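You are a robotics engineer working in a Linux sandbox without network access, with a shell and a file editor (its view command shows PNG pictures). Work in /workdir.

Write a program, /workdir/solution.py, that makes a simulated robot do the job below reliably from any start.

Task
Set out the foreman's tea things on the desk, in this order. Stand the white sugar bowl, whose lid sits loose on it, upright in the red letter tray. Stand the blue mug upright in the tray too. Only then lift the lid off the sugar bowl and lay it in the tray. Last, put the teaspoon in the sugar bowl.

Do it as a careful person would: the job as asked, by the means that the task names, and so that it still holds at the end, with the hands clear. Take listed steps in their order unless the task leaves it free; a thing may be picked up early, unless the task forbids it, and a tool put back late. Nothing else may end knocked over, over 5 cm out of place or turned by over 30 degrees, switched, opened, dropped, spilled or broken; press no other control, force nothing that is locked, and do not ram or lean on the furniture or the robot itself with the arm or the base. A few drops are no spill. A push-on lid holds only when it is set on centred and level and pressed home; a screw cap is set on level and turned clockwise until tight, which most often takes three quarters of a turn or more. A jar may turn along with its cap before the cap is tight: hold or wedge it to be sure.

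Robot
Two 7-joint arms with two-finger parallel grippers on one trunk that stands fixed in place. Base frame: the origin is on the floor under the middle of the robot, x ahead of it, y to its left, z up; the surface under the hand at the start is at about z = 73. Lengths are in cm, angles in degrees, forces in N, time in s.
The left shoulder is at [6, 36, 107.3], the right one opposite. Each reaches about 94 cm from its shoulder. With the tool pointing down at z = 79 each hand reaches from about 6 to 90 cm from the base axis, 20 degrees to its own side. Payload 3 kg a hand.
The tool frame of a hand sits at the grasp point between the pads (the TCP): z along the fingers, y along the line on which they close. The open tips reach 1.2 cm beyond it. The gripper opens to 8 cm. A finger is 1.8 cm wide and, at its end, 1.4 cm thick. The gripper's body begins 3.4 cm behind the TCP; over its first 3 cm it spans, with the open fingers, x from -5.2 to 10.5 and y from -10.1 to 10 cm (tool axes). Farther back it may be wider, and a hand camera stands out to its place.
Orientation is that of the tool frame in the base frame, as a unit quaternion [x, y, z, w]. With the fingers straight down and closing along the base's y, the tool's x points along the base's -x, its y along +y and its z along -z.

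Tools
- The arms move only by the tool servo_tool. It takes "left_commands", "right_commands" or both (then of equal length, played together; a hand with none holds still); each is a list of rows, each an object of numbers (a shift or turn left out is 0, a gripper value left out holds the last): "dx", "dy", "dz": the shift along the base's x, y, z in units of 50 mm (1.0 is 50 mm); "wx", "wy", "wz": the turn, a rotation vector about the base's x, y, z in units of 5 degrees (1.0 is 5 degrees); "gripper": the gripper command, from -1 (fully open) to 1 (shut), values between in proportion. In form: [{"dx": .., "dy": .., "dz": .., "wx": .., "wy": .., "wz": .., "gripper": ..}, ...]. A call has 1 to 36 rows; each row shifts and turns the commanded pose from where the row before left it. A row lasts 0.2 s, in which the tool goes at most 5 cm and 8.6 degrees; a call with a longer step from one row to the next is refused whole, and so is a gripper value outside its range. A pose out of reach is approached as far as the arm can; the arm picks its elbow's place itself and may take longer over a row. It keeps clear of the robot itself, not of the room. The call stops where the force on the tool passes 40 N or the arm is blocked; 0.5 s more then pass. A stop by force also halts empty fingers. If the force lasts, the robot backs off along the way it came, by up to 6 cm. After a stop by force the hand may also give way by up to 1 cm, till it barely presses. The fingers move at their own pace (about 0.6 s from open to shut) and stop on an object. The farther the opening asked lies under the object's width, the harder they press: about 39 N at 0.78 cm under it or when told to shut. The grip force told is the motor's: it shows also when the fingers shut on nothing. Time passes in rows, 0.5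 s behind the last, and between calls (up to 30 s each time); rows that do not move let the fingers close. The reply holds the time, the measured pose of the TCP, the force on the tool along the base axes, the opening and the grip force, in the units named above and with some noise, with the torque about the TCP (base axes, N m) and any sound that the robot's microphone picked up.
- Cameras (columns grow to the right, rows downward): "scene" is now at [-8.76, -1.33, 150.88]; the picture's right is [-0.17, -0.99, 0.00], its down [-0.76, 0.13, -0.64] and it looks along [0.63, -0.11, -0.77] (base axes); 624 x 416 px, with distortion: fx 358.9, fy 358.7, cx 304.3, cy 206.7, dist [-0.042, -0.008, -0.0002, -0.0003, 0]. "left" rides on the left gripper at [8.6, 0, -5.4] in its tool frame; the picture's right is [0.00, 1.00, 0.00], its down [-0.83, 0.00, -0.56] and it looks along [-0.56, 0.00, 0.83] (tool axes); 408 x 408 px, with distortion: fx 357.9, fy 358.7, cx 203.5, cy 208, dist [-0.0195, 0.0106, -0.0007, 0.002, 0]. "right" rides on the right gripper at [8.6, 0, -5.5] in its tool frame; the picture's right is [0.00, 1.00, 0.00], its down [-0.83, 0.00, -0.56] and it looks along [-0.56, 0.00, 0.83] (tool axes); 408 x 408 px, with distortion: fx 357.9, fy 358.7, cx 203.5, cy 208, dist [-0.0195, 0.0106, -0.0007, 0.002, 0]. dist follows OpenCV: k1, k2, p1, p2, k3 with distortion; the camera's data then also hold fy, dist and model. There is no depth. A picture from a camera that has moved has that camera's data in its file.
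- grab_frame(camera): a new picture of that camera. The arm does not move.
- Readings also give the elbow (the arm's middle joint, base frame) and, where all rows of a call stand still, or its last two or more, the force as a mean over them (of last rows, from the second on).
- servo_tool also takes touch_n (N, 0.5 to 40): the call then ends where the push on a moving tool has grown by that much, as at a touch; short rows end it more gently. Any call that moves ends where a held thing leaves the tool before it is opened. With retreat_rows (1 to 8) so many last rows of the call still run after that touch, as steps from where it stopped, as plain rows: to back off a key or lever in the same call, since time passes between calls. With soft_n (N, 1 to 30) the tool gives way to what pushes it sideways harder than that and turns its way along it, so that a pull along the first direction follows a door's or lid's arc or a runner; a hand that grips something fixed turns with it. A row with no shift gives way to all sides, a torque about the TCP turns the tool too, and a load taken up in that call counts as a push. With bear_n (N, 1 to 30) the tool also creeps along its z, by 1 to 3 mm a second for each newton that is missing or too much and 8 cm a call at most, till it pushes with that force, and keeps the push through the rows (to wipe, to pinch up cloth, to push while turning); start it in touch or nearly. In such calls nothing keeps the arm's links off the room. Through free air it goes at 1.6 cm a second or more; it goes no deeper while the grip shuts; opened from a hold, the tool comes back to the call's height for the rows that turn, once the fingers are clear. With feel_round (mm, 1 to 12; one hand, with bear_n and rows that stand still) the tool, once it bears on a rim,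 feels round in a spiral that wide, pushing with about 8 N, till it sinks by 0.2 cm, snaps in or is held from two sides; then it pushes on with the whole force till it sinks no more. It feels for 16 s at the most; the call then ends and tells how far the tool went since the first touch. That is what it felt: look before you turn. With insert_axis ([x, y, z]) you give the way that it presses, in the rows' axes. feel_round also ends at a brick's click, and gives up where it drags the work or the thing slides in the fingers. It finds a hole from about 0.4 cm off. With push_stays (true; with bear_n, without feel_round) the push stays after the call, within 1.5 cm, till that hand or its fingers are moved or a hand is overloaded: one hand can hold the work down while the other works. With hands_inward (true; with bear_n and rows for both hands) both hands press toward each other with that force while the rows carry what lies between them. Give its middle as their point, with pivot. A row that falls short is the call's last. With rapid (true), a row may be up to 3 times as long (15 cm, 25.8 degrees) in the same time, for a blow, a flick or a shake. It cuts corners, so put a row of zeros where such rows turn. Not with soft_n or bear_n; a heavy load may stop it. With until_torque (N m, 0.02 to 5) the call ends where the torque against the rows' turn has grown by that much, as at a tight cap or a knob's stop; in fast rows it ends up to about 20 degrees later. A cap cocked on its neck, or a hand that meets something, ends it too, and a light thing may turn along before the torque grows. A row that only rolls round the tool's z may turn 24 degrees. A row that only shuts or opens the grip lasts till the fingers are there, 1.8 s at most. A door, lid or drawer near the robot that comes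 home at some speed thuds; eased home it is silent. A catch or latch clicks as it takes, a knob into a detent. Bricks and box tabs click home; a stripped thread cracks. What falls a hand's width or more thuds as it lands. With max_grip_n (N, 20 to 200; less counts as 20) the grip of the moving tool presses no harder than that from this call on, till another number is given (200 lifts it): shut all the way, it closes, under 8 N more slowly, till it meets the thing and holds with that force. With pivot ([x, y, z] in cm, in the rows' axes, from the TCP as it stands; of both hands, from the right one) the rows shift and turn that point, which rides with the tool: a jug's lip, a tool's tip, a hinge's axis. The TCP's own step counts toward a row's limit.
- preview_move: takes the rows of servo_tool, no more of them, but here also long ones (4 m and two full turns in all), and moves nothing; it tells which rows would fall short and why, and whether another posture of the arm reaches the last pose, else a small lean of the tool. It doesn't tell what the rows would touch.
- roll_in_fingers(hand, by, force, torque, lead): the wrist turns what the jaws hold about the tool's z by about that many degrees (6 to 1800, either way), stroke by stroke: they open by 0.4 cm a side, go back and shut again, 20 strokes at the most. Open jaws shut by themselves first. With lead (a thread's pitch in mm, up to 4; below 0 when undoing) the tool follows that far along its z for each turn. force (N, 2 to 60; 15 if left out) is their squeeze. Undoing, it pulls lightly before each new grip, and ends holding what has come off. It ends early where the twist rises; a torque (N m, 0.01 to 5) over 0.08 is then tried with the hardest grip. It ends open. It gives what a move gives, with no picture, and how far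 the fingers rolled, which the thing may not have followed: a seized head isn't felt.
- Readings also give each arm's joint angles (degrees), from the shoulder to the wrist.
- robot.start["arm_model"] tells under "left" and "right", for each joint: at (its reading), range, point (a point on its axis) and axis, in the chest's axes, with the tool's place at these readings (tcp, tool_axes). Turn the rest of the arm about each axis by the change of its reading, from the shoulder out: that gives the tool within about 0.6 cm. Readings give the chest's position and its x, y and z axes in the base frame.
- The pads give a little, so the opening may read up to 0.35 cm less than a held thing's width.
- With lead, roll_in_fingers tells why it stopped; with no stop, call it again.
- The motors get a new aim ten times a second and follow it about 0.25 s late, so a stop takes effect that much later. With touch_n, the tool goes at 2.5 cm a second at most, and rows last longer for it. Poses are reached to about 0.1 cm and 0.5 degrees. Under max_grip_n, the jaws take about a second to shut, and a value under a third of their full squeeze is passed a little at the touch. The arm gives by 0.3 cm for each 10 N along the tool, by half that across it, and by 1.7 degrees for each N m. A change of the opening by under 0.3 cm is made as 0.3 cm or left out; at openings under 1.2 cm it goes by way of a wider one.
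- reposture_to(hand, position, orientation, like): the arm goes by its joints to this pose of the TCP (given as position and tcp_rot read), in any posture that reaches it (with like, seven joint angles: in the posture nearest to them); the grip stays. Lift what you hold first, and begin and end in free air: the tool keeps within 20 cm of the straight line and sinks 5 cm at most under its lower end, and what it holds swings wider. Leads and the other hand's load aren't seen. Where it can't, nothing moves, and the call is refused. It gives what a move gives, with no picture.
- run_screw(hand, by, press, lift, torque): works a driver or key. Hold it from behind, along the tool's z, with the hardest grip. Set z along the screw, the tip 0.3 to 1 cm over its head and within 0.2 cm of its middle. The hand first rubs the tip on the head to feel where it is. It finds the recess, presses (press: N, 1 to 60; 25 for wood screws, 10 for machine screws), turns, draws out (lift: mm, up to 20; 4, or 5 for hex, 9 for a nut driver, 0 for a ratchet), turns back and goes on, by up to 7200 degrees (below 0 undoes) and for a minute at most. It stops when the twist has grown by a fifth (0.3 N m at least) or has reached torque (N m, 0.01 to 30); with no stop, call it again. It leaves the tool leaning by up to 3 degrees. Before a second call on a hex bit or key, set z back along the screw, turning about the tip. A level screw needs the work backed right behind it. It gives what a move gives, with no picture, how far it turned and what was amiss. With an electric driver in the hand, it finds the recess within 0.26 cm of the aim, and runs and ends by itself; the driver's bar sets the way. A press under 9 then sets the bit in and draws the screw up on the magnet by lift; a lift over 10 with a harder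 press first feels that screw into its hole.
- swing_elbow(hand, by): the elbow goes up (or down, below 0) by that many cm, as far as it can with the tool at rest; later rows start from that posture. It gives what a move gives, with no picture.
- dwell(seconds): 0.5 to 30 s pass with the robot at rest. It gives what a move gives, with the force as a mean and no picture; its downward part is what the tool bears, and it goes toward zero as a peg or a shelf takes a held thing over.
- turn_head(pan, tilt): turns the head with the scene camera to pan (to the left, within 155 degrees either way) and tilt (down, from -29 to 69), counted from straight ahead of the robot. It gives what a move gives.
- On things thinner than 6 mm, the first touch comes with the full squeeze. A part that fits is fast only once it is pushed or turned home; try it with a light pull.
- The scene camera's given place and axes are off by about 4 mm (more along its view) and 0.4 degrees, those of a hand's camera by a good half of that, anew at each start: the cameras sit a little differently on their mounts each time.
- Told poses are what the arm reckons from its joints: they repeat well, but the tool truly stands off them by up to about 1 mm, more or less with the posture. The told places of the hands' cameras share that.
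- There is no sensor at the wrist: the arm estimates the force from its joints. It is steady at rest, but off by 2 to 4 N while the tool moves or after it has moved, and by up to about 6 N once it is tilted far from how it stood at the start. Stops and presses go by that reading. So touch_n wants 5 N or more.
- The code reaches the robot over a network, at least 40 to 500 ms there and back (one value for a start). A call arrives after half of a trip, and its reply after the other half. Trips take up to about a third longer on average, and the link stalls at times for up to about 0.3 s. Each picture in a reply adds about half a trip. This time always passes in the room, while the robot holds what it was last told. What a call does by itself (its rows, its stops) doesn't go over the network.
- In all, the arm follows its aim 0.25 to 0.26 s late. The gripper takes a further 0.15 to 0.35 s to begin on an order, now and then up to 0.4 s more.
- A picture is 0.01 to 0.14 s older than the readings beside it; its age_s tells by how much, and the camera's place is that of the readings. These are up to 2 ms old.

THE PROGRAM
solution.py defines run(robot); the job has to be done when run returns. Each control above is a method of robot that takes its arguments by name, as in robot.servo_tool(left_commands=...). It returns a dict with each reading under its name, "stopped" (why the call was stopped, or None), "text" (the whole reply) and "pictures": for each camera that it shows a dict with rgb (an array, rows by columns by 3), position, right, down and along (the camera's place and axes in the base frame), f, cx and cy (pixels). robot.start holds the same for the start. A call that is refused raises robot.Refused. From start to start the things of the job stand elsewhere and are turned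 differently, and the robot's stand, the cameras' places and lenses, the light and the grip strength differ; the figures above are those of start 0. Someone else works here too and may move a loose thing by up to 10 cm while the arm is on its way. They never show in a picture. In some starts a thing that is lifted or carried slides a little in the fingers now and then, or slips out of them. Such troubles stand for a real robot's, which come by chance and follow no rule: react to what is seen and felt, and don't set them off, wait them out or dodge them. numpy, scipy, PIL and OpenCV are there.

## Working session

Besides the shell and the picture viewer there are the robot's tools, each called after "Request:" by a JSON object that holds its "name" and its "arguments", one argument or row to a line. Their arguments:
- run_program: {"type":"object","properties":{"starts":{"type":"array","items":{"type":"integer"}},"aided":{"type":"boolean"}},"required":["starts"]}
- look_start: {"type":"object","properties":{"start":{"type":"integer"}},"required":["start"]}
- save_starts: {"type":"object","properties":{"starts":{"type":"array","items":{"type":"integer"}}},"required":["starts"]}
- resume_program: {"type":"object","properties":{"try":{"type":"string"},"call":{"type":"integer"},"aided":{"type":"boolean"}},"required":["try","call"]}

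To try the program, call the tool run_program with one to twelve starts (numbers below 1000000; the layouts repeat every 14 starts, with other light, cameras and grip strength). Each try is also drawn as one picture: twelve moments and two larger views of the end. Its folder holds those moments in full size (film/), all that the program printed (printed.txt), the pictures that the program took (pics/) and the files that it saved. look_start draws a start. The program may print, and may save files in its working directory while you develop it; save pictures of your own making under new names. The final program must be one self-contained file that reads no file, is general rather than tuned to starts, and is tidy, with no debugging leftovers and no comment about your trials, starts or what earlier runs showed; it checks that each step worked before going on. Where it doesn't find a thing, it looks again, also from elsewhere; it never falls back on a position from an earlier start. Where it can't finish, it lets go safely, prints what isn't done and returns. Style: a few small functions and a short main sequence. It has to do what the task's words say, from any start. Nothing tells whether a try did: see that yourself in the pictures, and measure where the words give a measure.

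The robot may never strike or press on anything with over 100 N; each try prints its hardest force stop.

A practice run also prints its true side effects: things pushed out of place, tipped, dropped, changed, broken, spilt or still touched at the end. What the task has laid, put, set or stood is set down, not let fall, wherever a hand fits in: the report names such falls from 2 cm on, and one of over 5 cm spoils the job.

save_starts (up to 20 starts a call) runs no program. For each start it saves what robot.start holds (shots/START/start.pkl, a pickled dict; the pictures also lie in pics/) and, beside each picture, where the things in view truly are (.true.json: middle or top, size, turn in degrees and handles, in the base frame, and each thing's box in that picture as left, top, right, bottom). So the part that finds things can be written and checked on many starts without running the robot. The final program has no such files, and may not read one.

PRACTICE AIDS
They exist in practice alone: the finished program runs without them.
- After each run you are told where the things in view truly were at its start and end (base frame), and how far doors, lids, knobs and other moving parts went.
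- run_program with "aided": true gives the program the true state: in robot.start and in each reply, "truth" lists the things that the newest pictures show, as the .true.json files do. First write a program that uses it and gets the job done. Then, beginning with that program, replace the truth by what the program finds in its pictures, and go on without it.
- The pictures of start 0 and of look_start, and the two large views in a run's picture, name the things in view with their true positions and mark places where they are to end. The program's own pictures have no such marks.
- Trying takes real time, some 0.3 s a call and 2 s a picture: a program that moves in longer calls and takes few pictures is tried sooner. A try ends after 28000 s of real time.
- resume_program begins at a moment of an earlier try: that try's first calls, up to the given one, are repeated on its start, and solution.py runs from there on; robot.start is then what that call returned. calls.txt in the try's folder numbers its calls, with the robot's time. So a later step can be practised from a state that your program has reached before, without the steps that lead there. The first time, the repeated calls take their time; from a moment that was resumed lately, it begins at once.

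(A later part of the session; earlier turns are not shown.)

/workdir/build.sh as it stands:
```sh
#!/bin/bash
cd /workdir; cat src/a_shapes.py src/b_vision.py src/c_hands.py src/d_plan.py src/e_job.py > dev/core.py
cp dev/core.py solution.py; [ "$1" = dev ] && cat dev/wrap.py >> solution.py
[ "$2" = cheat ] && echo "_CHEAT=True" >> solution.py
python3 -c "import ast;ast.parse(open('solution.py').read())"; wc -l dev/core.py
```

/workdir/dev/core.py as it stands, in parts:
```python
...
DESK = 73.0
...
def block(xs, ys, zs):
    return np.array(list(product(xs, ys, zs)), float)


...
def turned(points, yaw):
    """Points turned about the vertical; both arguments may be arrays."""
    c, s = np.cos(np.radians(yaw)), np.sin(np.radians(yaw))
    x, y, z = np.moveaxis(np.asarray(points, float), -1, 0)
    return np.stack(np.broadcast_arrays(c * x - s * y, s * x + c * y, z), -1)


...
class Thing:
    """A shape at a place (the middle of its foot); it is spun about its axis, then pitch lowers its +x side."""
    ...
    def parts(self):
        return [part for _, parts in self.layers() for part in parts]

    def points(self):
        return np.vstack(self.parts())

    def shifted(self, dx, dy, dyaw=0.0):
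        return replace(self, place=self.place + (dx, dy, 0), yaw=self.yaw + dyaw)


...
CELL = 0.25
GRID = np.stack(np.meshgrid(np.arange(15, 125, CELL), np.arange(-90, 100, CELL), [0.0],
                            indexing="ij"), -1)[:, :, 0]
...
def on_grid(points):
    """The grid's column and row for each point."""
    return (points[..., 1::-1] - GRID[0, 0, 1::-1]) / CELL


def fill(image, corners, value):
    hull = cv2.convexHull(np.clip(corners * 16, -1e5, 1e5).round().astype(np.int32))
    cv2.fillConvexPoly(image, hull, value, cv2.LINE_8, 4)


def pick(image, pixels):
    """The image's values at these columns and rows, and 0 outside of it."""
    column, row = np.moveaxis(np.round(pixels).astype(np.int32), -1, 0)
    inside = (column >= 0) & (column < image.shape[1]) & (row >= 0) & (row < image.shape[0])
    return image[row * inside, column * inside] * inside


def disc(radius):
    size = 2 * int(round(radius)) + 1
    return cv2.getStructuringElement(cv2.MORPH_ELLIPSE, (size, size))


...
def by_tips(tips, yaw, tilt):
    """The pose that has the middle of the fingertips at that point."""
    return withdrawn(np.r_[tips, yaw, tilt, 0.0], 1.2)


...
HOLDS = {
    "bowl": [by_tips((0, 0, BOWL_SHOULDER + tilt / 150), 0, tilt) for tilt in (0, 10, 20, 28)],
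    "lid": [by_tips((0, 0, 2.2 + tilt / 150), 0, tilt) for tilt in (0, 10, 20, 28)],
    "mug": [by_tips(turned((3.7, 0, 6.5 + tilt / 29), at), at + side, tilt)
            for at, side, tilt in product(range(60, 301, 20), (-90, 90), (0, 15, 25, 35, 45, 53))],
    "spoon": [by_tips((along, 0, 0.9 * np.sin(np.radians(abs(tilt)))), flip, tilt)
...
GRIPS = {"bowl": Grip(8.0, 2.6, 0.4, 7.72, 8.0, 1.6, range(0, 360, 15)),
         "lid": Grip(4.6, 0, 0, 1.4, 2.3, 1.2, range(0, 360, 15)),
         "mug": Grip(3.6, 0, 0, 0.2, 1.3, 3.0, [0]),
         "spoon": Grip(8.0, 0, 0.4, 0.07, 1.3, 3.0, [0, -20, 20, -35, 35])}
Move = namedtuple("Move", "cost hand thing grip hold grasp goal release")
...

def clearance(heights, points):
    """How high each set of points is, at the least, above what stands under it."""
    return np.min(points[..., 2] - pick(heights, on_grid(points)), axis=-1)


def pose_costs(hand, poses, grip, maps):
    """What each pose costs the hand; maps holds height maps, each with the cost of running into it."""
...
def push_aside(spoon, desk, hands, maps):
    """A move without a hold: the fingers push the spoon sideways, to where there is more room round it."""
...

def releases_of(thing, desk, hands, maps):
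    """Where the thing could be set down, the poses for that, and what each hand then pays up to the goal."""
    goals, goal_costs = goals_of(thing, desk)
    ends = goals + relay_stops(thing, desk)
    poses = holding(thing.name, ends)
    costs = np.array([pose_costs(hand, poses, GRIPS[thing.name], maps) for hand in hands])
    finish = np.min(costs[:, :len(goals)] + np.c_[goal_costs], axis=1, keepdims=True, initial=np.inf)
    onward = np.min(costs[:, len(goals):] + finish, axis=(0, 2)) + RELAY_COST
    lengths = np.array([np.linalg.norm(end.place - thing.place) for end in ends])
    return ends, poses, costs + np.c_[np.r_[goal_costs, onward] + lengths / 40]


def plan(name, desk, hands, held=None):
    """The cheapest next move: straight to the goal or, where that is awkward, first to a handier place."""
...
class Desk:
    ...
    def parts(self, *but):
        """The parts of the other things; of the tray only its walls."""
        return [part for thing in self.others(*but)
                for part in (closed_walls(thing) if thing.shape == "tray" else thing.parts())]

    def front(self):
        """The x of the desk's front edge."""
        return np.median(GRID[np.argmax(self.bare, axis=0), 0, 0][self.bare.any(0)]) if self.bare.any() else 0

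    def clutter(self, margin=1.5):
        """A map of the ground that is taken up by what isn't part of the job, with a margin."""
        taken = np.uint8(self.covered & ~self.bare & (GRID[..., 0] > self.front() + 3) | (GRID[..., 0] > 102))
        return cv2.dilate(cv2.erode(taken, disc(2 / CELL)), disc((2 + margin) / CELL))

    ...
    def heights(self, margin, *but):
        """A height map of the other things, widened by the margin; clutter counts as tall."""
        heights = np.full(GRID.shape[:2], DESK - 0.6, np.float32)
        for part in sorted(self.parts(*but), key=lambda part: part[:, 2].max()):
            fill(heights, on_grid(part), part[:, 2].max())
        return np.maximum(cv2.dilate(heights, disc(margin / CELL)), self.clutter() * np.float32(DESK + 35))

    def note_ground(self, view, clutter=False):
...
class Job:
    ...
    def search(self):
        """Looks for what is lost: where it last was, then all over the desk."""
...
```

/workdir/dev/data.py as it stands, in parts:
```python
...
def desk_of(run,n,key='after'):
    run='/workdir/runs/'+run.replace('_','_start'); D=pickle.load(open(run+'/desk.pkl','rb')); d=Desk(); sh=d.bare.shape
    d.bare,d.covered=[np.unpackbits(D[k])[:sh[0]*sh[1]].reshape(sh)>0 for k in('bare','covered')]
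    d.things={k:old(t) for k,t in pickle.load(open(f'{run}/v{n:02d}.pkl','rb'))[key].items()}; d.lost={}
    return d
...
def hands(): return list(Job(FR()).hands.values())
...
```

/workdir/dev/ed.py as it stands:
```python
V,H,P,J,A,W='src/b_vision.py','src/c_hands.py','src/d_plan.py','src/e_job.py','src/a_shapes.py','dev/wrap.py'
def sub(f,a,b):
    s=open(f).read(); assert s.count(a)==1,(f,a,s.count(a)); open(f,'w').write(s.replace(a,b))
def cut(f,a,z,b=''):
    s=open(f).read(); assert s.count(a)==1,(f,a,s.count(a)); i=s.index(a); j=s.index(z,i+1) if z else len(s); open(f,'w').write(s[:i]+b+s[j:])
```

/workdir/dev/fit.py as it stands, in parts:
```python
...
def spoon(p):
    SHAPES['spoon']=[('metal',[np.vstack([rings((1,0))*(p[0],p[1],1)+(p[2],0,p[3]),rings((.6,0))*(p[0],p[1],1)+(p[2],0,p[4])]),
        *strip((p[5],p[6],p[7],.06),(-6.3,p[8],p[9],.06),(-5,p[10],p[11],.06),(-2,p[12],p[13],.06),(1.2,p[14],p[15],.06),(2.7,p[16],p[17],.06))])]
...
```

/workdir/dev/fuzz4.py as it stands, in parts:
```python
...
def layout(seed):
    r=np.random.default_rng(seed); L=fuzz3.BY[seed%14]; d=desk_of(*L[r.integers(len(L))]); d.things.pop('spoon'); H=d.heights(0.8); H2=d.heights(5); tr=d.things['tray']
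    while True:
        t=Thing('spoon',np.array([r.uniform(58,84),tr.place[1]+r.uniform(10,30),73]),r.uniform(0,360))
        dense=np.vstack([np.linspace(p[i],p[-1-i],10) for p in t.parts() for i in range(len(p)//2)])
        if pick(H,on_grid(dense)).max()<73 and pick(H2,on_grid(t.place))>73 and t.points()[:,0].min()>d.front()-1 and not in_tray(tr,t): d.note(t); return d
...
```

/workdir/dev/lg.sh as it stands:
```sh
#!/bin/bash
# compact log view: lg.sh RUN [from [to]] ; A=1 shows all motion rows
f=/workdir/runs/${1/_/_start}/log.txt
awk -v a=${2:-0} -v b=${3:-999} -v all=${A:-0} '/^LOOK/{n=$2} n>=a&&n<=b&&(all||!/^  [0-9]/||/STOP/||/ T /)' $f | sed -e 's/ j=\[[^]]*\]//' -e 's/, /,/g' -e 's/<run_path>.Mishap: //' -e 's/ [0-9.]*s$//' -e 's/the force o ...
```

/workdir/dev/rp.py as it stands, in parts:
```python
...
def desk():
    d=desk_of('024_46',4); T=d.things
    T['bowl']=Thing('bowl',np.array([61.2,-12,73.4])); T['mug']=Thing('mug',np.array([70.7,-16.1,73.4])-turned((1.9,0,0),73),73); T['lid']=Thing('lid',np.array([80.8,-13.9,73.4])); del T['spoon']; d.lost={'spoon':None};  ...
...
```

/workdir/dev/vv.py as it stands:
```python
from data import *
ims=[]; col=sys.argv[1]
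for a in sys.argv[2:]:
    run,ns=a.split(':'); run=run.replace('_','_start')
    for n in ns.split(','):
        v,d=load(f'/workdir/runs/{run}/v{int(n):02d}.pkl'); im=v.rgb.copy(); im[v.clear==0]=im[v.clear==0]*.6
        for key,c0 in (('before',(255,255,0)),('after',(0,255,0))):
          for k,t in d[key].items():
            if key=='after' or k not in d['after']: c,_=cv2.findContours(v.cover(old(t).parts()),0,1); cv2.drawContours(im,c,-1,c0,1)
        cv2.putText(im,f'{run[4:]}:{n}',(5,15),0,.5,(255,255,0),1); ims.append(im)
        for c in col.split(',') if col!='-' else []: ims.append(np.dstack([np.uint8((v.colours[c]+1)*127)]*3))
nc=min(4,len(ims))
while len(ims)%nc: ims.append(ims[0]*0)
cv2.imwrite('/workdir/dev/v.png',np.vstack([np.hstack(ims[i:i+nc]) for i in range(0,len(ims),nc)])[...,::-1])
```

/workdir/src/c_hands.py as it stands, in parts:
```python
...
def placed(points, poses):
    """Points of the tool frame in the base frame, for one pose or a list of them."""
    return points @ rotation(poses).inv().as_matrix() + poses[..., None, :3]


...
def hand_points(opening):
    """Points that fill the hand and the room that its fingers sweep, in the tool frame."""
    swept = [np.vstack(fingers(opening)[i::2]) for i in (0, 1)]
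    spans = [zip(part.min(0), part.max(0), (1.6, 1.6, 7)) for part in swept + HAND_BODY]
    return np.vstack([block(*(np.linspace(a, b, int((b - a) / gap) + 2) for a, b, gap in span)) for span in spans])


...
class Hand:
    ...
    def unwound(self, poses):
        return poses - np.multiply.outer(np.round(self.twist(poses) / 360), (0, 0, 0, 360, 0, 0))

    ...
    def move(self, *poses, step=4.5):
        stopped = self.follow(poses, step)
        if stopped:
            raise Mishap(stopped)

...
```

```bash
cd /workdir; dev/lg.sh 033_67 | sed -n '/PLAN spoon/,$p' | grep -v ELBOW | head -95 | cut -c1-150
```

```text
PLAN spoon left c=9.8 h=8 g=[58.5,27.0,74.2,-96.4,0.0] r=[64.5,-0.9,74.2,-60.0,-0.0] goal=[64.0,0.0,73.0],300
LOOK 29 1.3s | spoon q0.41 e=[0.06,0.03] -0
PLAN spoon left c=7.8 h=8 g=[58.4,27.2,74.2,-97.2,0.0] r=[64.5,-0.9,74.2,-60.0,-0.0] goal=[64.0,0.0,73.0],300
LOOK 30 1.4s | spoon q0.39 e=[-0.01,0.02] -0
PLAN spoon left c=7.5 h=8 g=[58.4,27.2,74.2,-97.2,0.0] r=[64.5,-0.9,74.2,-60.0,-0.0] goal=[64.0,0.0,73.0],300
  234.2 l n=7 T [58.31,27.17,74.59,-97.05,0.6,-0.53] F=[-0.6,1.4,0.3] w=7.94  
  236.1 l n=6 T [58.35,27.15,74.24,-97.13,0.43,-0.38] F=[0.3,0.6,0.8] w=7.97 STOP touch
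HELD spoon [58.5,28.2,75.2] -97.0 tilt 0 foot 74.5
PLAN spoon left c=9.6 h=8 g=[58.4,27.2,74.2,-97.2,0.0] r=[64.5,-0.9,74.2,-60.0,-0.0] goal=[64.0,0.0,73.0],300
HELD spoon [69.4,23.2,73.7] -89.0 tilt 5 foot 72.9
  244.4 l n=14  [67.94,15.15,76.1,-80.75,0.14,-0.34] F=[0.2,1.4,-0.3] w=0.0 STOP the held thing left the tool
MISHAP stopped in row 9 (left hand): the held thing left the tool
HELD spoon [69.4,23.2,73.7] -89.0 tilt 5 foot 72.9
RELEASE spoon
HELD spoon [69.4,23.2,73.7] -89.0 tilt 5 foot 72.9
LOOK 31 2.4s LOST ['spoon']
LOOK 32 1.6s | spoon q0.37 e=[-0.16,-0.18] -0
PLAN spoon left c=9.7 h=0 g=[69.2,25.0,74.2,-89.2,0.0] r=[63.0,1.7,74.2,-60.0,-0.0] goal=[64.0,0.0,73.0],300
LOOK 33 2.1s | spoon q0.32 e=[0.12,-0.14] 1
PLAN spoon left c=7.7 h=0 g=[69.4,25.1,74.2,-87.5,0.0] r=[63.0,1.7,74.2,-60.0,-0.0] goal=[64.0,0.0,73.0],300
LOOK 34 1.5s | spoon q0.31 e=[-0.07,-0.12] -0
PLAN spoon left c=7.6 h=0 g=[69.3,25.1,74.2,-89.5,0.0] r=[63.0,1.7,74.2,-60.0,-0.0] goal=[64.0,0.0,73.0],300
  278.5 l n=7 T [69.29,25.06,74.59,-89.35,-0.24,0.08] F=[0.3,0.4,-0.9] w=8.0  
  280.4 l n=6 T [69.29,25.06,74.21,-89.35,-0.08,-0.08] F=[-1.6,1.0,-0.9] w=8.0 STOP touch
HELD spoon [69.3,23.2,75.2] -89.0 tilt 5 foot 74.3
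PLAN spoon left c=9.5 h=0 g=[69.3,25.1,74.2,-89.5,0.0] r=[63.0,1.7,74.2,-60.0,-0.0] goal=[64.0,0.0,73.0],300
HELD spoon [64.0,0.2,76.2] -60.0 tilt 5 foot 75.3
HELD spoon [64.0,0.1,76.2] -60.0 tilt 5 foot 75.3
LOOK 35
PLAN spoon left c=7.0 h=0 g=[69.3,25.1,74.2,-89.5,0.0] r=[63.0,1.7,74.2,-60.0,-0.0] goal=[64.0,0.0,73.0],300
HELD spoon [64.0,0.1,75.3] -60.0 tilt 5 foot 74.4
  290.8 l n=2 T [62.96,1.68,75.78,-60.26,0.31,-0.08] F=[-0.9,2.1,-1.6] w=0.68  
HELD spoon [64.0,0.1,73.7] -60.0 tilt 5 foot 72.9
  293.4 l n=12 T [62.98,1.69,74.21,-60.26,0.31,-0.08] F=[-1.5,0.9,-0.5] w=0.68 STOP touch
RELEASE spoon
HELD spoon [64.0,0.1,73.7] -60.0 tilt 5 foot 72.9
LOOK 36 1.9s | spoon q0.34 e=[-0.16,-0.09] 0
LOOK 37
PLAN spoon right c=3.9 h=6 g=[62.5,2.3,74.5,120.0,-30.0] r=[74.9,-23.5,82.5,60.0,26.0] goal=[74.8,-23.7,79.5],240
LOOK 38 1.6s | spoon q0.40 e=[-0.14,0.14] 0
PLAN spoon right c=1.7 h=6 g=[62.5,2.5,74.5,120.3,-30.0] r=[74.9,-23.5,82.5,60.0,26.0] goal=[74.8,-23.7,79.5],240
LOOK 39 1.5s | spoon q0.33 e=[-0.11,0.12] 0
PLAN spoon right c=1.5 h=6 g=[62.6,2.5,74.5,120.0,-30.0] r=[74.9,-23.5,82.5,60.0,26.0] goal=[74.8,-23.7,79.5],240
  325.9 r n=7 T [62.57,2.48,74.94,120.46,-29.79,0.05] F=[-1.1,0.1,0.5] w=7.97  
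  327.7 r n=6 T [62.54,2.49,74.57,120.46,-29.79,0.05] F=[-1.1,-0.2,1.1] w=7.97 STOP touch
HELD spoon [63.8,0.2,73.8] -59.0 tilt 3 foot 72.9
MISHAP it slid in the fingers
HELD spoon [63.9,0.3,73.7] -59.0 tilt 0 foot 73.0
  333.3 r n=4  [62.53,2.47,76.01,120.46,-29.79,0.05] F=[-1.2,-0.4,-0.3] w=0.0 STOP the held thing left the tool
RELEASE spoon
HELD spoon [63.9,0.3,73.7] -59.0 tilt 0 foot 73.0
LOOK 40 2.9s LOST ['spoon']
LOOK 41 1.1s | spoon q0.28 e=[-0.15,-0.05] -0
PLAN spoon right c=4.7 h=6 g=[62.4,2.5,74.5,140.5,-30.0] r=[74.9,-23.5,82.5,60.0,26.0] goal=[74.8,-23.7,79.5],240
LOOK 42 1.6s | spoon q0.33 e=[-0.19,0.22] 1
PLAN spoon right c=2.7 h=6 g=[62.3,2.7,74.5,141.9,-30.0] r=[74.9,-23.5,82.5,60.0,26.0] goal=[74.8,-23.7,79.5],240
LOOK 43 1.1s | spoon q0.34 e=[-0.12,0.15] 0
PLAN spoon right c=2.4 h=6 g=[62.4,2.7,74.5,141.1,-30.0] r=[74.9,-23.5,82.5,60.0,26.0] goal=[74.8,-23.7,79.5],240
  372.1 r n=7 T [62.33,2.66,75.03,141.44,-30.15,0.15] F=[-1.8,-1.3,0.7] w=8.0  
  374.1 r n=6 T [62.32,2.69,74.58,141.28,-30.21,-0.05] F=[-1.4,-1.2,0.7] w=8.0 STOP touch
MOVED spoon [63.9,0.3,73.7] -59.0 -> [63.9,0.3,73.7] -58.0 tilt 13
MOVED spoon [63.9,0.3,73.7] -58.0 -> [64.4,0.5,74.0] -49.0 tilt 87
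HELD spoon [64.4,0.6,75.5] -49.0 tilt 87 foot 73.5
PLAN spoon right c=1.9 h=6 g=[62.4,2.7,74.5,121.1,-30.0] r=[74.9,-23.5,82.5,60.0,26.0] goal=[74.8,-23.7,79.5],240
HELD spoon [74.0,-24.4,87.8] -136.0 tilt 96 foot 81.5
HELD spoon [74.0,-24.4,87.8] -136.0 tilt 96 foot 81.5
LOOK 44
PLAN spoon right c=-0.6 h=6 g=[62.4,2.7,74.5,121.1,-30.0] r=[74.9,-23.5,82.5,60.0,26.0] goal=[74.8,-23.7,79.5],240
HELD spoon [74.0,-24.4,81.1] -136.0 tilt 96 foot 74.8
  390.8 r n=14 T [74.89,-23.53,84.01,59.67,26.2,0.16] F=[1.4,0.8,2.9] w=0.19  
HELD spoon [73.9,-24.5,79.4] -135.0 tilt 97 foot 73.4
  394.0 r n=12 T [74.96,-23.49,82.01,59.67,26.2,0.16] F=[0.2,0.3,2.1] w=0.19 STOP touch
RELEASE spoon
HELD spoon [73.9,-24.5,79.3] -134.0 tilt 91 foot 73.4
LOOK 45 0.9s | lid q0.56 e=[0.16,0.0] | bowl q0.66 e=[0.01,0.04]
LOOK 46 2.7s LOST ['spoon']
LOOK 47 1.8s | lid q0.57 e=[0.12,-0.04] | bowl q0.64 e=[-0.03,0.04] LOST ['spoon']
LOOK 48 1.7s LOST ['spoon']
LOOK 49 2.1s LOST ['spoon']
LOOK 50 2.9s LOST ['spoon']
LOOK 51 3.0s | tray q0.42 e=[0.19,-0.1] -0 LOST ['spoon']
LOOK 52 2.5s LOST ['spoon']
LOOK 53 2.4s LOST ['spoon']
LOOK 54 1.8s LOST ['spoon']
LOOK 55 1.7s LOST ['spoon']
LOOK 56 1.5s LOST ['spoon']
MISHAP the spoon is not to be seen
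LOOK 57 2.2s LOST ['spoon']
LOOK 58 1.8s | lid q0.57 e=[0.09,-0.04] | bowl q0.65 e=[0.01,-0.0] LOST ['spoon']
LOOK 59 1.3s LOST ['spoon']
LOOK 60 1.7s LOST ['spoon']
LOOK 61 2.3s LOST ['spoon']
LOOK 62 2.3s | tray q0.43 e=[0.21,-0.13] -0 LOST ['spoon']
LOOK 63 2.6s LOST ['spoon']
LOOK 64 2.6s LOST ['spoon']
```

```bash
cd /workdir; cat > dev/roll.py <<'E'
import glob,re,numpy as np,collections
from core import HOLDS
R=[]
for f in sorted(glob.glob('/workdir/runs/0[123]*/log.txt')):
    run=f.split('/')[-2]
    if int(run[:3])<19: continue
    L=open(f).read().splitlines(); plan=None
    for i,l in enumerate(L):
        m=re.match(r'PLAN spoon (\w+) c=(\S+) h=(\d+) g=(\[.*?\])',l)
        if m and not(plan and plan[-1]): plan=[m[1],int(m[3]),eval(m[4]),False]
        m=re.match(r'HELD spoon (\[.*?\]) (\S+) tilt (\d+)',l)
        if m and plan and not plan[-1]:
            plan[-1]=True
            nxt=[x for x in L[i:i+30] if x.startswith(('PLAN spoon','MISHAP','RELEASE'))]
            g2=re.search(r'g=(\[.*?\])',nxt[0]); 
            w=[re.search(r'w=(\S+)',x)[1] for x in L[i:i+3] if 'w=' in x][0]
            # true yaw before
            looks=[x for x in L[:i] if x.startswith('LOOK') and 'spoon q' in x]
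            g=plan[2]; sk=(g[3]-eval(g2[1])[3]+90)%180-90 if g2 else np.nan
            out=[x for x in nxt if not x.startswith('PLAN')][0][:60]
            R.append((run,plan[1],g[4],round(sk) if g2 else None,int(m[3]),float(w),'ok' if out.startswith('REL') else 'SLIP'))
        if l.startswith('RELEASE'): plan=None
C=collections.defaultdict(list)
for r in R: C[(abs(r[3]) if r[3] is not None else -1,r[2],r[1]//8)].append(r)
for k in sorted(C): print('skew,tilt,along',k,len(C[k]),'rolled',sum(r[4]>50 for r in C[k]),'slip',sum(r[6]!='ok' for r in C[k]),[(r[0][1:3]+'_'+r[0][9:],r[4],r[5],r[6]) for r in C[k] if r[4]>20])
E
cd dev; python3 roll.py; grep -h -m1 'PLAN spoon' ../runs/0[12]*_start{4,18,32,46}/log.txt | cut -c1-150; python3 vv.py - 033_74:24,27 033_67:45,47
```

```text
skew,tilt,along (-1, -30.0, 0) 1 rolled 0 slip 1 []
skew,tilt,along (0, -30.0, 0) 15 rolled 0 slip 0 []
skew,tilt,along (0, 0.0, 0) 8 rolled 0 slip 1 []
skew,tilt,along (0, 0.0, 1) 12 rolled 0 slip 2 []
skew,tilt,along (0, 22.0, 0) 13 rolled 0 slip 4 []
skew,tilt,along (20, -30.0, 0) 8 rolled 8 slip 1 [('19_21', 92, 0.2, 'ok'), ('19_25', 87, 0.2, 'ok'), ('22_35', 92, 0.2, 'ok'), ('22_38', 91, 0.2, 'ok'), ('28_55', 89, 0.21, 'ok'), ('29_46', 87, 0.18, 'SLIP'), ('33_67', 87, 0.19, 'ok'), ('33_77', 92, 0.2, 'ok')]
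skew,tilt,along (20, 22.0, 0) 23 rolled 23 slip 4 [('20_19', 87, 0.18, 'ok'), ('20_24', 91, 0.19, 'ok'), ('20_26', 92, 0.19, 'ok'), ('21_26', 91, 0.19, 'ok'), ('22_31', 92, 0.17, 'ok'), ('22_33', 86, 0.18, 'ok'), ('22_34', 92, 0.2, 'ok'), ('22_37', 87, 0.19, 'ok'), ('22_38', 92, 0.18, 'SLIP'), ('22_40', 92, 0.17, 'ok'), ('24_48', 92, 0.2, 'SLIP'), ('25_48', 92, 0.2, 'ok'), ('25_51', 87, 0.19, 'ok'), ('25_52', 92, 0.19, 'ok'), ('26_48', 92, 0.2, 'ok'), ('28_55', 88, 0.21, 'SLIP'), ('28_61', 87, 0.18, 'ok'), ('29_46', 88, 0.2, 'SLIP'), ('33_66', 91, 0.18, 'ok'), ('33_68', 92, 0.19, 'ok'), ('33_69', 86, 0.22, 'ok'), ('33_73', 92, 0.16, 'ok'), ('33_75', 87, 0.2, 'ok')]
skew,tilt,along (20, 22.0, 2) 1 rolled 0 slip 1 [('24_48', 23, 0.68, 'SLIP')]
skew,tilt,along (35, -30.0, 0) 2 rolled 2 slip 0 [('24_46', 87, 0.18, 'ok'), ('29_46', 92, 0.2, 'ok')]
PLAN spoon right c=29.0 h=3 g=[60.9, 8.4, 74.5, 129.6, -40.0] r=[62.9, -43.1, 74.5, 60.0, -40.0] goal=[63.5, -42.0, 73.0],60 0.3s
PLAN spoon left c=9.1 h=None g=[59.9, 6.2, 74.4, -74.2, 20.0] r=[61.1, 14.1, 74.4, -74.2, 20.0] goal=[60.9, 14.8, 73.0],196 0.6s
PLAN spoon left c=6.5 h=None g=[59.6, 5.1, 74.4, -93.6, 20.0] r=[60.2, 14.0, 74.4, -93.6, 20.0] goal=[60.7, 14.7, 73.0],176 1.1s
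PLAN spoon left c=10.1 h=None g=[60.5, 6.1, 74.4, -73.0, 20.0] r=[61.6, 14.0, 74.4, -73.0, 20.0] goal=[61.4, 14.7, 73.0],197 1.0s
PLAN spoon left c=6.4 h=None g=[59.6, 5.2, 74.4, -93.4, 20.0] r=[60.1, 14.1, 74.4, -93.4, 20.0] goal=[60.6, 14.9, 73.0],177 0.5s
PLAN spoon left c=5.6 h=None g=[60.0, 5.5, 74.4, -93.9, 20.0] r=[60.6, 14.4, 74.4, -93.9, 20.0] goal=[61.2, 15.1, 73.0],176 0.9s
PLAN spoon left c=5.8 h=None g=[60.1, 5.5, 74.4, -93.6, 20.0] r=[60.6, 14.4, 74.4, -93.6, 20.0] goal=[61.1, 15.1, 73.0],176 0.9s
PLAN spoon left c=5.8 h=None g=[59.8, 5.4, 74.4, -93.9, 20.0] r=[60.4, 14.3, 74.4, -93.9, 20.0] goal=[60.9, 15.0, 73.0],176 0.6s
PLAN spoon left c=4.6 h=None g=[59.5, 5.1, 74.4, -103.3, 20.0] r=[61.6, 14.2, 74.4, -103.3, 20.0] goal=[62.2, 14.9, 73.0],167 0.5s
PLAN spoon left c=12.2 h=23 g=[65.0, 9.3, 74.5, 35.6, -40.0] r=[61.3, -16.6, 83.9, -90.0, 16.0] goal=[61.3, -15.4, 79.5],90 1.0s
PLAN spoon left c=3.6 h=None g=[69.8, 3.2, 74.5, -92.8, 25.0] r=[70.2, 11.4, 74.5, -92.8, 25.0] goal=[69.8, 11.8, 73.0],177 1.4s
```

View /workdir/dev/v.png

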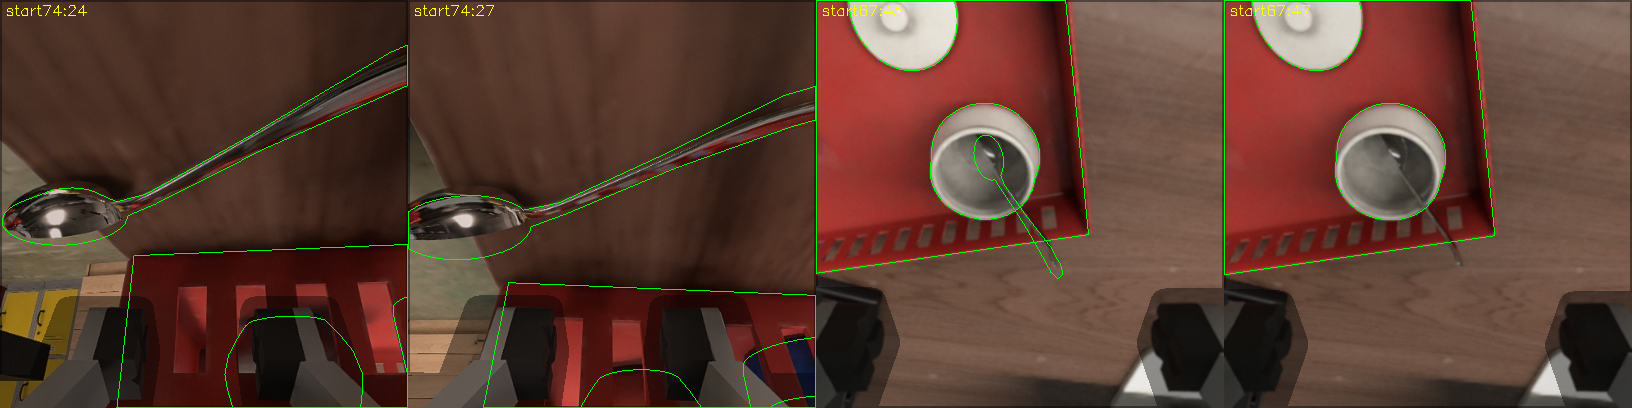

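```bash
cd /workdir; sed -n '/^def push_aside/,/return min(moves/p' dev/src_v13/d_plan.py; cat dev/fuzz4.py; cd dev; cat > pg.py <<'E'
from data import *
from scipy.spatial import distance
def gap(spoon,pose,op=3.0):
    """least level distance between the fingers' lowest 1.3 cm and the spoon's outline (negative: overlap)"""
    S=np.zeros((600,600),np.uint8); o=spoon.place[:2]-15
    for p in spoon.parts(): fill(S,(p[:,:2]-o)*20,1)
    D=(cv2.distanceTransform(1-S,cv2.DIST_L2,5)-cv2.distanceTransform(S,cv2.DIST_L2,5))/20
    out=[]
    for s in (-1,1):
        P=placed(block(np.linspace(-.9,.9,10),s*np.linspace(op/2,op/2+1.5,10),np.linspace(-1,1.2,12)),pose); P=P[P[:,2]<DESK+1.3]
        out.append(round(float(pick(D,(P[:,:2]-o)*20).min()),2))
    return out
if __name__=='__main__':
    sp=Thing('spoon',np.array([60.2,8,73.]),-164)
    for g in ([60.2,5.7,74.5,-102.2,25],[60.8,6.0,74.4,-88.9,15],[59.6,5.1,74.4,-93.6,20],[60.0,5.5,74.4,-93.9,20],[59.5,5.1,74.4,-103.3,20],[59.9,6.2,74.4,-74.2,20]): print(g,gap(sp,np.r_[g,0.]))
E
python3 pg.py
```

```text
def push_aside(spoon, desk, hands, maps):
    """A move without a hold: the fingers push the spoon sideways, to where there is more room round it."""
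    crowded = np.float32(desk.heights(11, "spoon") > DESK) + (GRID[..., 0] < desk.front() + 4)
    moves, grip = [], GRIPS["spoon"]._replace(opening=3.0)
    for hand, side, flip, tilt, slant in product(hands, (-1, 1), (-90, 90), (0, 20, -20, -35), range(-30, 31, 10)):
        ahead = turned((0, side, 0), spoon.yaw + slant)
        middle = spoon.place + turned((0.5, 0, 0.9 * np.sin(np.radians(abs(tilt)))), spoon.yaw)
        way = hand.unwound(np.array([by_tips(middle + by * ahead, spoon.yaw + slant + flip, tilt)
                                     for by in (-2 - abs(slant) / 22, 2, 6)]))
        goal = spoon.shifted(*7 * ahead[:2], slant)
        if clearance(maps[1][1], goal.points()) > 0 and goal.place[0] > desk.front() + 4:
            cost = pose_costs(hand, way, grip, maps).mean() + 10 * pick(crowded, on_grid(goal.points())).mean()
            moves.append(Move(cost, hand, spoon, grip, None, way[0], goal, way[-1]))
    return min(moves, key=lambda move: move.cost, default=None)
from data import *
import multiprocessing as mp, fuzz3
def layout(seed):
    r=np.random.default_rng(seed); L=fuzz3.BY[seed%14]; d=desk_of(*L[r.integers(len(L))]); d.things.pop('spoon'); H=d.heights(0.8); H2=d.heights(5); tr=d.things['tray']
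    while True:
        t=Thing('spoon',np.array([r.uniform(58,84),tr.place[1]+r.uniform(10,30),73]),r.uniform(0,360))
        dense=np.vstack([np.linspace(p[i],p[-1-i],10) for p in t.parts() for i in range(len(p)//2)])
        if pick(H,on_grid(dense)).max()<73 and pick(H2,on_grid(t.place))>73 and t.points()[:,0].min()>d.front()-1 and not in_tray(tr,t): d.note(t); return d
fuzz3.layout=layout
if __name__=='__main__':
    with mp.Pool(2) as p: R=p.map(fuzz3.sim,range(int(sys.argv[1]),int(sys.argv[2])),4)
    print(Counter(r[1] for r in R),Counter(len(r[2]) for r in R))
    for r in R:
        if r[1]!='ok' and len(sys.argv)>3: print(r[0]%14,*r)
[60.2, 5.7, 74.5, -102.2, 25] [-0.56, 1.95]
[60.8, 6.0, 74.4, -88.9, 15] [-0.14, 1.39]
[59.6, 5.1, 74.4, -93.6, 20] [-0.61, 2.06]
[60.0, 5.5, 74.4, -93.9, 20] [-0.67, 1.78]
[59.5, 5.1, 74.4, -103.3, 20] [-0.91, 2.3]
[59.9, 6.2, 74.4, -74.2, 20] [-0.6, 0.47]
```

```bash
cd /workdir; cat > dev/pg2.py <<'E'
from pg import *
import multiprocessing as mp, fuzz4
def one(a):
    d=desk_of(*a) if isinstance(a,tuple) else fuzz4.layout(a)
    try: m=plan('spoon',d,hands())
    except Mishap: return a,None
    if m.hold is not None: return a,'grasp',round(m.cost,1)
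    return a,'push',round(m.cost,1),np.round(m.grasp[:5],1).tolist(),round((m.goal.yaw-m.thing.yaw)),gap(m.thing,m.grasp)
if __name__=='__main__':
    for r in map(one,[('033_74',22),('033_74',24),('033_74',27)]): print(r)
    with mp.Pool(2) as p: R=p.map(one,range(100),4)
    print(Counter(r[1] for r in R)); G=np.array([min(r[5]) for r in R if r[1]=='push']); print(np.percentile(G,[0,10,50,90,100]).round(2), np.median([r[2] for r in R if r[1]=='push']))
E
cd dev; time python3 pg2.py; cd ..; PYTHONPATH=dev python3 - <<'E'
from ed import *
s=open(P).read(); a=s.index('def push_aside'); b=s.index('def releases_of')
open(P,'w').write(s[:a]+'''def push_aside(spoon, desk, hands, maps):
    """A move without a hold: the fingers push the spoon sideways, to where there is more room round it."""
    crowded = np.float32(desk.heights(11, "spoon") > DESK) + (GRID[..., 0] < desk.front() + 4)
    moves, grip = [], GRIPS["spoon"]._replace(opening=3.0)
    maps = [maps[0], (3.0, maps[1][1]), (np.inf, desk.heights(0.25, "spoon"))]
    own, body = height_map(spoon.parts(), 0.25), hand_points(grip.opening)
    for side, flip, tilt, slant in product((-1, 1), (-90, 90), (0, 15, 25, -20, -35, -48), range(-40, 41, 10)):
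        ahead = turned((0, side, 0), spoon.yaw + slant)
        middle = spoon.place + turned((-0.8, 0, 0.9 * np.sin(np.radians(abs(tilt)))), spoon.yaw)
        way = by_tips(middle, spoon.yaw + slant + flip, tilt) + np.outer(np.arange(-7, 6, 0.2), [*ahead, 0, 0, 0])
        way = way[[np.argmax(clearance(own, placed(body, way)) < 0) - 1, -20, -1]]
        goal = spoon.shifted(*7 * ahead[:2], slant)
        if clearance(maps[2][1], goal.points()) > 0 and goal.place[0] > desk.front() + 4:
            crowding = 10 * pick(crowded, on_grid(goal.points())).mean()
            moves += [Move(pose_costs(hand, way, grip, maps).mean() + crowding, hand, spoon, grip, None,
                           hand.unwound(way[0]), goal, hand.unwound(way[-1])) for hand in hands]
    return min(moves, key=lambda move: move.cost, default=None)


'''+s[b:])
sub(P,'''def clearance(heights, points):''','''def height_map(parts, margin):
    """The tops of the parts on the desk's grid, widened by the margin."""
    heights = np.full(GRID.shape[:2], DESK - 0.6, np.float32)
    for part in sorted(parts, key=lambda part: part[:, 2].max()):
        fill(heights, on_grid(part), part[:, 2].max())
    return cv2.dilate(heights, disc(margin / CELL))


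def clearance(heights, points):''')
sub(J,'''        heights = np.full(GRID.shape[:2], DESK - 0.6, np.float32)
        for part in sorted(self.parts(*but), key=lambda part: part[:, 2].max()):
            fill(heights, on_grid(part), part[:, 2].max())
        return np.maximum(cv2.dilate(heights, disc(margin / CELL)), self.clutter() * np.float32(DESK + 35))
''','''        return np.maximum(height_map(self.parts(*but), margin), self.clutter() * np.float32(DESK + 35))
''')
E
./build.sh dev; cd dev; time python3 pg2.py
```

```text
(('033_74', 22), 'push', np.float64(4.5), [60.1, 5.8, 74.5, -104.2, 25.0], -30, [-0.75, 1.95])
(('033_74', 24), 'push', np.float64(4.9), [60.2, 5.5, 74.4, -102.2, 15.0], -30, [-0.73, 2.16])
(('033_74', 27), 'push', np.float64(4.6), [60.3, 5.6, 74.4, -98.9, 15.0], -30, [-0.75, 2.13])
Counter({'push': 50, None: 45, 'grasp': 5})
[-0.5  -0.45 -0.29 -0.16 -0.05] 7.699999999999999
1189 dev/core.py
(('033_74', 22), 'push', np.float64(6.2), [60.9, 4.9, 74.4, -94.2, 15.0], -20, [0.46, 2.74])
(('033_74', 24), 'push', np.float64(6.2), [61.0, 4.9, 74.4, -92.2, 15.0], -20, [0.42, 2.75])
(('033_74', 27), 'push', np.float64(5.9), [60.4, 4.2, 74.5, -98.9, 25.0], -30, [0.21, 3.44])
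Counter({'push': 68, None: 27, 'grasp': 5})
[-0.4  -0.15  0.3   4.22  4.35] 12.55
real	1m30.268s
user	2m47.457s
sys	0m2.516s

real	1m51.352s
user	3m25.663s
sys	0m2.570s
```

```bash
cd /workdir; PYTHONPATH=dev python3 - <<'E'
from ed import *
sub(P,'(0, 15, 25, -20, -35, -48)','(0, 15, 25, -20, -32, -42)')
sub(P,'''    own, body = height_map(spoon.parts(), 0.25), hand_points(grip.opening)
''','''    own, blade = height_map(spoon.parts(), 0.25), block((-0.9, 0.9), np.arange(-3, 3.1, 0.5), (1.2, 0.6, 0, -0.6))
''')
sub(P,'clearance(own, placed(body, way))','clearance(own, placed(blade, way))')
E
./build.sh dev; cd dev; cat > pg.py <<'E'
from data import *
from scipy.spatial import cKDTree
def gap(spoon,pose,op=3.0):
    """least distance between the fingers on their way down and the spoon's surface"""
    S=np.vstack([np.linspace(p[:8],p[8:],25).reshape(-1,3) for p in spoon.parts()[1:]]+[np.linspace(spoon.parts()[0][:32],spoon.parts()[0][32:],6).reshape(-1,3)]); T=cKDTree(S)
    out=[]
    for s in (-1,1):
        P=placed(block(np.linspace(-.9,.9,10),s*np.linspace(op/2,op/2+1.5,10),np.linspace(-2,1.2,17)),pose)
        out.append(round(float(min(T.query(P+(0,0,z))[0].min() for z in (0,.3,.6,.9))),2))
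    return out
E
python3 pg2.py
```

```text
1189 dev/core.py
(('033_74', 22), 'push', np.float64(5.6), [60.9, 5.1, 74.4, -94.2, 15.0], -20, [0.34, 2.57])
(('033_74', 24), 'push', np.float64(6.2), [61.0, 5.3, 74.4, -92.2, 15.0], -20, [0.29, 2.39])
(('033_74', 27), 'push', np.float64(5.9), [60.4, 4.2, 74.5, -98.9, 25.0], -30, [0.35, 3.34])
Counter({None: 60, 'push': 35, 'grasp': 5})
[0.08 0.21 0.42 0.62 0.66] 8.2
```

```bash
cd /workdir/dev; cat fuzz5.py; sed -n '/^def sim/,/^if __name/p' fuzz3.py; time python3 fuzz5.py 0 168 | cut -c1-200 | head -50
```

```text
from data import *
import multiprocessing as mp, fuzz3
def drops(i):
    d=desk_of(*fuzz3.BY[i][-1]); H=hands(); out=[]
    for k in range(4):
        m=plan('spoon',d,H); d.remove('spoon')
        if m.hold is not None:
            h=m.hand; hold=HOLDS['spoon'][m.hold]; h.pose=raised(m.grasp,1.5); h.load=[rotation(hold).inv().apply(p) for p in Thing('spoon',-hold[:3]).parts()]
            way=route(h,raised(m.release,2.5),d)
            for row,p in enumerate(way):
                mid=placed(rotation(hold).inv().apply(-hold[:3])[None],p)[0]; out.append((i,k,row,len(way),Thing('spoon',np.r_[mid[:2],73],p[3]-hold[3])))
            h.load=[]; h.pose=h.rest
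        d.note(m.goal)
        if d.is_done('spoon'): return out
def one(a):
    i,k,row,n,t=a; d=desk_of(*fuzz3.BY[i][-1]); d.remove('spoon'); tr=d.things['tray']
    dense=np.vstack([np.linspace(p[j],p[-1-j],10) for p in t.parts() for j in range(len(p)//2)])
    if pick(d.heights(0.1),on_grid(dense)).max()>73: return a[:4],'onto'
    if in_tray(tr,t): t=replace(t,place=t.place+(0,0,.4))
    d.note(t); fuzz3.layout=lambda s:d
    return a[:4],fuzz3.sim(0)[1]
if __name__=='__main__':
    with mp.Pool(2) as p:
        D=[x for l in p.map(drops,range(14)) for x in l if 2<=x[2]<=11]; R=p.map(one,D,4)
    print(Counter(r[1] for r in R)); print('rows<=7',Counter(r[1] for r in R if r[0][2]<=7))
    for key in sorted({r[0][:2] for r in R}): print(key,[r[0][3] for r in R if r[0][:2]==key][0],''.join({'ok':'.','FAIL':'F','onto':'#','LOOP':'L'}[r[1]] for r in R if r[0][:2]==key),end='   ')
def sim(seed):
    d=layout(seed); H=hands(); out=[]; t=d.things['spoon']; tr=d.things['tray']
    desc=(t.place[:2].round(0).tolist(),round(float(t.yaw)),'tray',turned(t.place-tr.place,-tr.yaw)[:2].round(1).tolist(),round(float(t.yaw-tr.yaw)%180))
    for k in range(5):
        try: m=plan('spoon',d,H)
        except Mishap as e: return seed,'FAIL',out,desc
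        out.append(('P' if m.hold is None else '')+m.hand.name[0]+f'{m.cost:.0f}')
        d.remove('spoon'); d.note(m.goal)
        if d.is_done('spoon'): return seed,'ok',out,desc
    return seed,'LOOP',out,desc
if __name__=='__main__':
Counter({'ok': 168, 'onto': 15, 'FAIL': 1})
rows<=7 Counter({'ok': 113, 'onto': 1})
(0, 0) 18 ..........   (0, 1) 18 .........#   (1, 0) 10 ........   (1, 1) 17 .......###   (2, 0) 19 ..........   (2, 1) 27 ..........   (3, 0) 15 .......###   (4, 0) 37 ..........   (5, 0) 21 .....###
real	1m21.883s
user	2m36.668s
sys	0m4.098s
```

```bash
cd /workdir; dev/lg.sh 033_73 | sed -n '/PLAN mug/,/PLAN lid/p' | grep -v ELBOW | cut -c1-150 | head -44; echo ====72;  dev/lg.sh 033_72 | grep -v ELBOW | grep -B9 -A6 'MISHAP the' | cut -c1-150 | head -50
```

```text
PLAN mug left c=5.1 h=139 g=[63.0,34.4,81.2,60.3,15.0] r=[60.7,-20.0,81.6,-90.0,15.0] goal=[64.4,-20.3,73.4],260
LOOK 10 0.4s | mug q0.35 e=[0.09,-0.01] 5
PLAN mug left c=3.6 h=139 g=[63.1,34.5,81.2,65.7,15.0] r=[60.7,-20.0,81.6,-90.0,15.0] goal=[64.4,-20.3,73.4],260
LOOK 11 0.7s | mug q0.15 e=[0.11,0.06] 6
PLAN mug left c=3.2 h=139 g=[63.2,34.7,81.2,67.4,15.0] r=[60.7,-20.0,81.6,-90.0,15.0] goal=[64.4,-20.3,73.4],260
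  98.5 l n=11 T [63.13,34.67,81.28,67.36,15.14,0.13] F=[-0.4,2.0,-2.1] w=3.59  
HELD mug [60.9,37.6,79.1] 54.0 tilt 2 foot 74.2
PLAN mug left c=3.8 h=139 g=[63.2,34.7,81.2,67.4,15.0] r=[60.7,-20.0,81.6,-90.0,15.0] goal=[64.4,-20.3,73.4],260
HELD mug [63.8,-18.2,83.6] -92.0 tilt 34 foot 76.0
HELD mug [63.7,-18.2,83.6] -92.0 tilt 34 foot 76.0
LOOK 12
PLAN mug left c=1.3 h=139 g=[63.2,34.7,81.2,67.4,15.0] r=[60.7,-20.0,81.6,-90.0,15.0] goal=[64.4,-20.3,73.4],260
HELD mug [63.9,-18.1,81.8] -91.0 tilt 35 foot 74.3
  113.9 l n=14 T [60.72,-19.86,88.19,-89.83,14.95,-0.02] F=[-1.6,-0.3,-4.1] w=0.35 STOP touch
HELD mug [63.9,-18.1,81.8] -91.0 tilt 36 foot 74.2
  115.1 l n=11 T [60.68,-19.95,88.12,-89.84,14.87,0.06] F=[-1.0,-0.5,-4.9] w=0.35 STOP touch
MISHAP it came down on something
HELD mug [63.9,-18.1,81.8] -91.0 tilt 36 foot 74.2
HELD mug [60.9,31.7,77.4] 51.0 tilt 55 foot 69.1
MOVED spoon [62.1,19.0,73.7] 108.0 -> [62.2,19.2,73.7] 111.0 tilt 18
  122.2 l n=24  [63.11,34.82,83.81,67.3,15.27,-0.08] F=[0.2,2.3,-1.5] w=0.0 STOP the held thing left the tool
RELEASE mug
HELD mug [58.6,33.9,76.1] 27.0 tilt 89 foot 69.9
LOOK 13 2.0s LOST ['mug']
LOOK 14 5.2s | spoon q0.32 e=[0.11,-0.1] -0 | mug q0.33 at [59.1,29.0,76.8] 116 90
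PLAN mug left c=62.1 h=52 g=[51.8,35.4,76.5,99.6,-42.5] r=[62.9,-16.8,82.3,10.0,45.0] goal=[64.4,-20.3,73.4],320
LOOK 15 2.8s | mug q0.38 at [59.1,28.9,76.8] 116 90
PLAN mug left c=59.9 h=52 g=[51.8,35.3,76.5,99.6,-42.5] r=[62.9,-16.8,82.3,10.0,45.0] goal=[64.4,-20.3,73.4],320
LOOK 16 2.5s | mug q0.16 at [59.1,29.0,76.8] 116 90
PLAN mug left c=59.7 h=52 g=[51.8,35.4,76.5,99.6,-42.5] r=[62.9,-16.8,82.3,10.0,45.0] goal=[64.4,-20.3,73.4],320
  166.6 l n=18 T [51.48,38.36,76.68,99.5,-42.86,-23.57] F=[-0.8,-2.0,-4.1] w=3.59  
HELD mug [58.6,33.8,78.1] 28.0 tilt 85 foot 72.3
PLAN mug left c=9.2 h=52 g=[51.8,35.4,76.5,99.6,-42.5] r=[62.9,-16.8,82.3,10.0,45.0] goal=[64.4,-20.3,73.4],320
HELD mug [65.8,-21.3,86.5] -43.0 tilt 7 foot 81.0
HELD mug [65.7,-21.3,86.4] -43.0 tilt 7 foot 81.0
LOOK 17
PLAN mug left c=6.7 h=52 g=[51.8,35.4,76.5,99.6,-42.5] r=[62.9,-16.8,82.3,10.0,45.0] goal=[64.4,-20.3,73.4],320
HELD mug [65.7,-21.3,79.5] -43.0 tilt 7 foot 74.0
  187.1 l n=14 T [63.05,-16.82,83.91,10.08,44.84,-0.06] F=[-0.8,0.8,-5.5] w=0.59  
HELD mug [65.7,-21.3,78.6] -43.0 tilt 7 foot 73.2
  189.2 l n=12 T [63.08,-16.78,83.08,10.07,44.73,-0.05] F=[0.5,-0.2,-4.7] w=0.59 STOP touch
HELD mug [65.7,-21.3,78.6] -43.0 tilt 7 foot 73.2
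  190.4 l n=8 T [63.06,-16.74,83.07,9.99,44.73,-0.14] F=[-0.1,-0.1,-4.6] w=0.59 STOP touch
RELEASE mug
====72
RELEASE lid
HELD lid [75.9,-35.4,75.2] -156.0 tilt 0 foot 73.4
LOOK 22 0.2s | lid q0.55 e=[-0.05,0.01]
LOOK 23
PLAN spoon left c=10.5 h=8 g=[60.1,45.8,74.2,-102.5,0.0] r=[64.8,-0.9,74.2,-60.0,-0.0] goal=[64.2,0.0,73.0],300
LOOK 24 1.4s | spoon q0.36 e=[0.04,0.08] -1
PLAN spoon left c=8.6 h=8 g=[60.2,46.2,74.2,-103.4,0.0] r=[64.8,-0.9,74.2,-60.0,-0.0] goal=[64.2,0.0,73.0],300
MOVED spoon [60.4,47.1,73.7] -102.0 -> [58.5,52.5,73.7] -106.0 tilt 18
LOOK 25 1.4s LOST ['spoon']
MISHAP the spoon is not to be seen
LOOK 26 2.7s LOST ['spoon']
LOOK 27 1.6s | spoon q0.22 e=[-0.08,-0.38] -0
PLAN spoon left c=10.7 h=8 g=[58.1,51.2,74.2,-106.4,0.0] r=[64.5,-0.9,74.2,-60.0,-0.0] goal=[64.0,0.0,73.0],300
LOOK 28 1.6s | spoon q0.40 e=[0.17,0.14] 1
PLAN spoon left c=9.1 h=8 g=[58.4,51.7,74.2,-105.0,0.0] r=[64.5,-0.9,74.2,-60.0,-0.0] goal=[64.0,0.0,73.0],300
LOOK 29 1.4s | spoon q0.35 e=[0.31,0.29] 0
PLAN spoon left c=8.5 h=8 g=[58.5,51.8,74.2,-105.6,0.0] r=[64.5,-0.9,74.2,-60.0,-0.0] goal=[64.0,0.0,73.0],300
  245.7 l n=7 T [58.47,51.79,74.58,-105.53,0.12,0.34] F=[-3.2,-2.2,0.4] w=7.99  
  247.6 l n=6 T [58.47,51.8,74.18,-105.6,0.07,0.66] F=[-1.9,-1.5,2.5] w=7.99 STOP touch
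MISHAP the fingers missed it
RELEASE spoon
LOOK 30 2.4s LOST ['spoon']
LOOK 31 1.7s | spoon q0.36 e=[-0.32,-0.15] -3
PLAN spoon left c=10.7 h=0 g=[58.7,54.2,74.2,-109.2,0.0] r=[62.8,1.7,74.2,-60.0,-0.0] goal=[63.8,0.0,73.0],300
LOOK 32 1.9s | spoon q0.31 e=[-0.04,0.23] -2
PLAN spoon left c=8.9 h=0 g=[59.0,54.6,74.2,-108.4,0.0] r=[62.8,1.7,74.2,-60.0,-0.0] goal=[63.8,0.0,73.0],300
```

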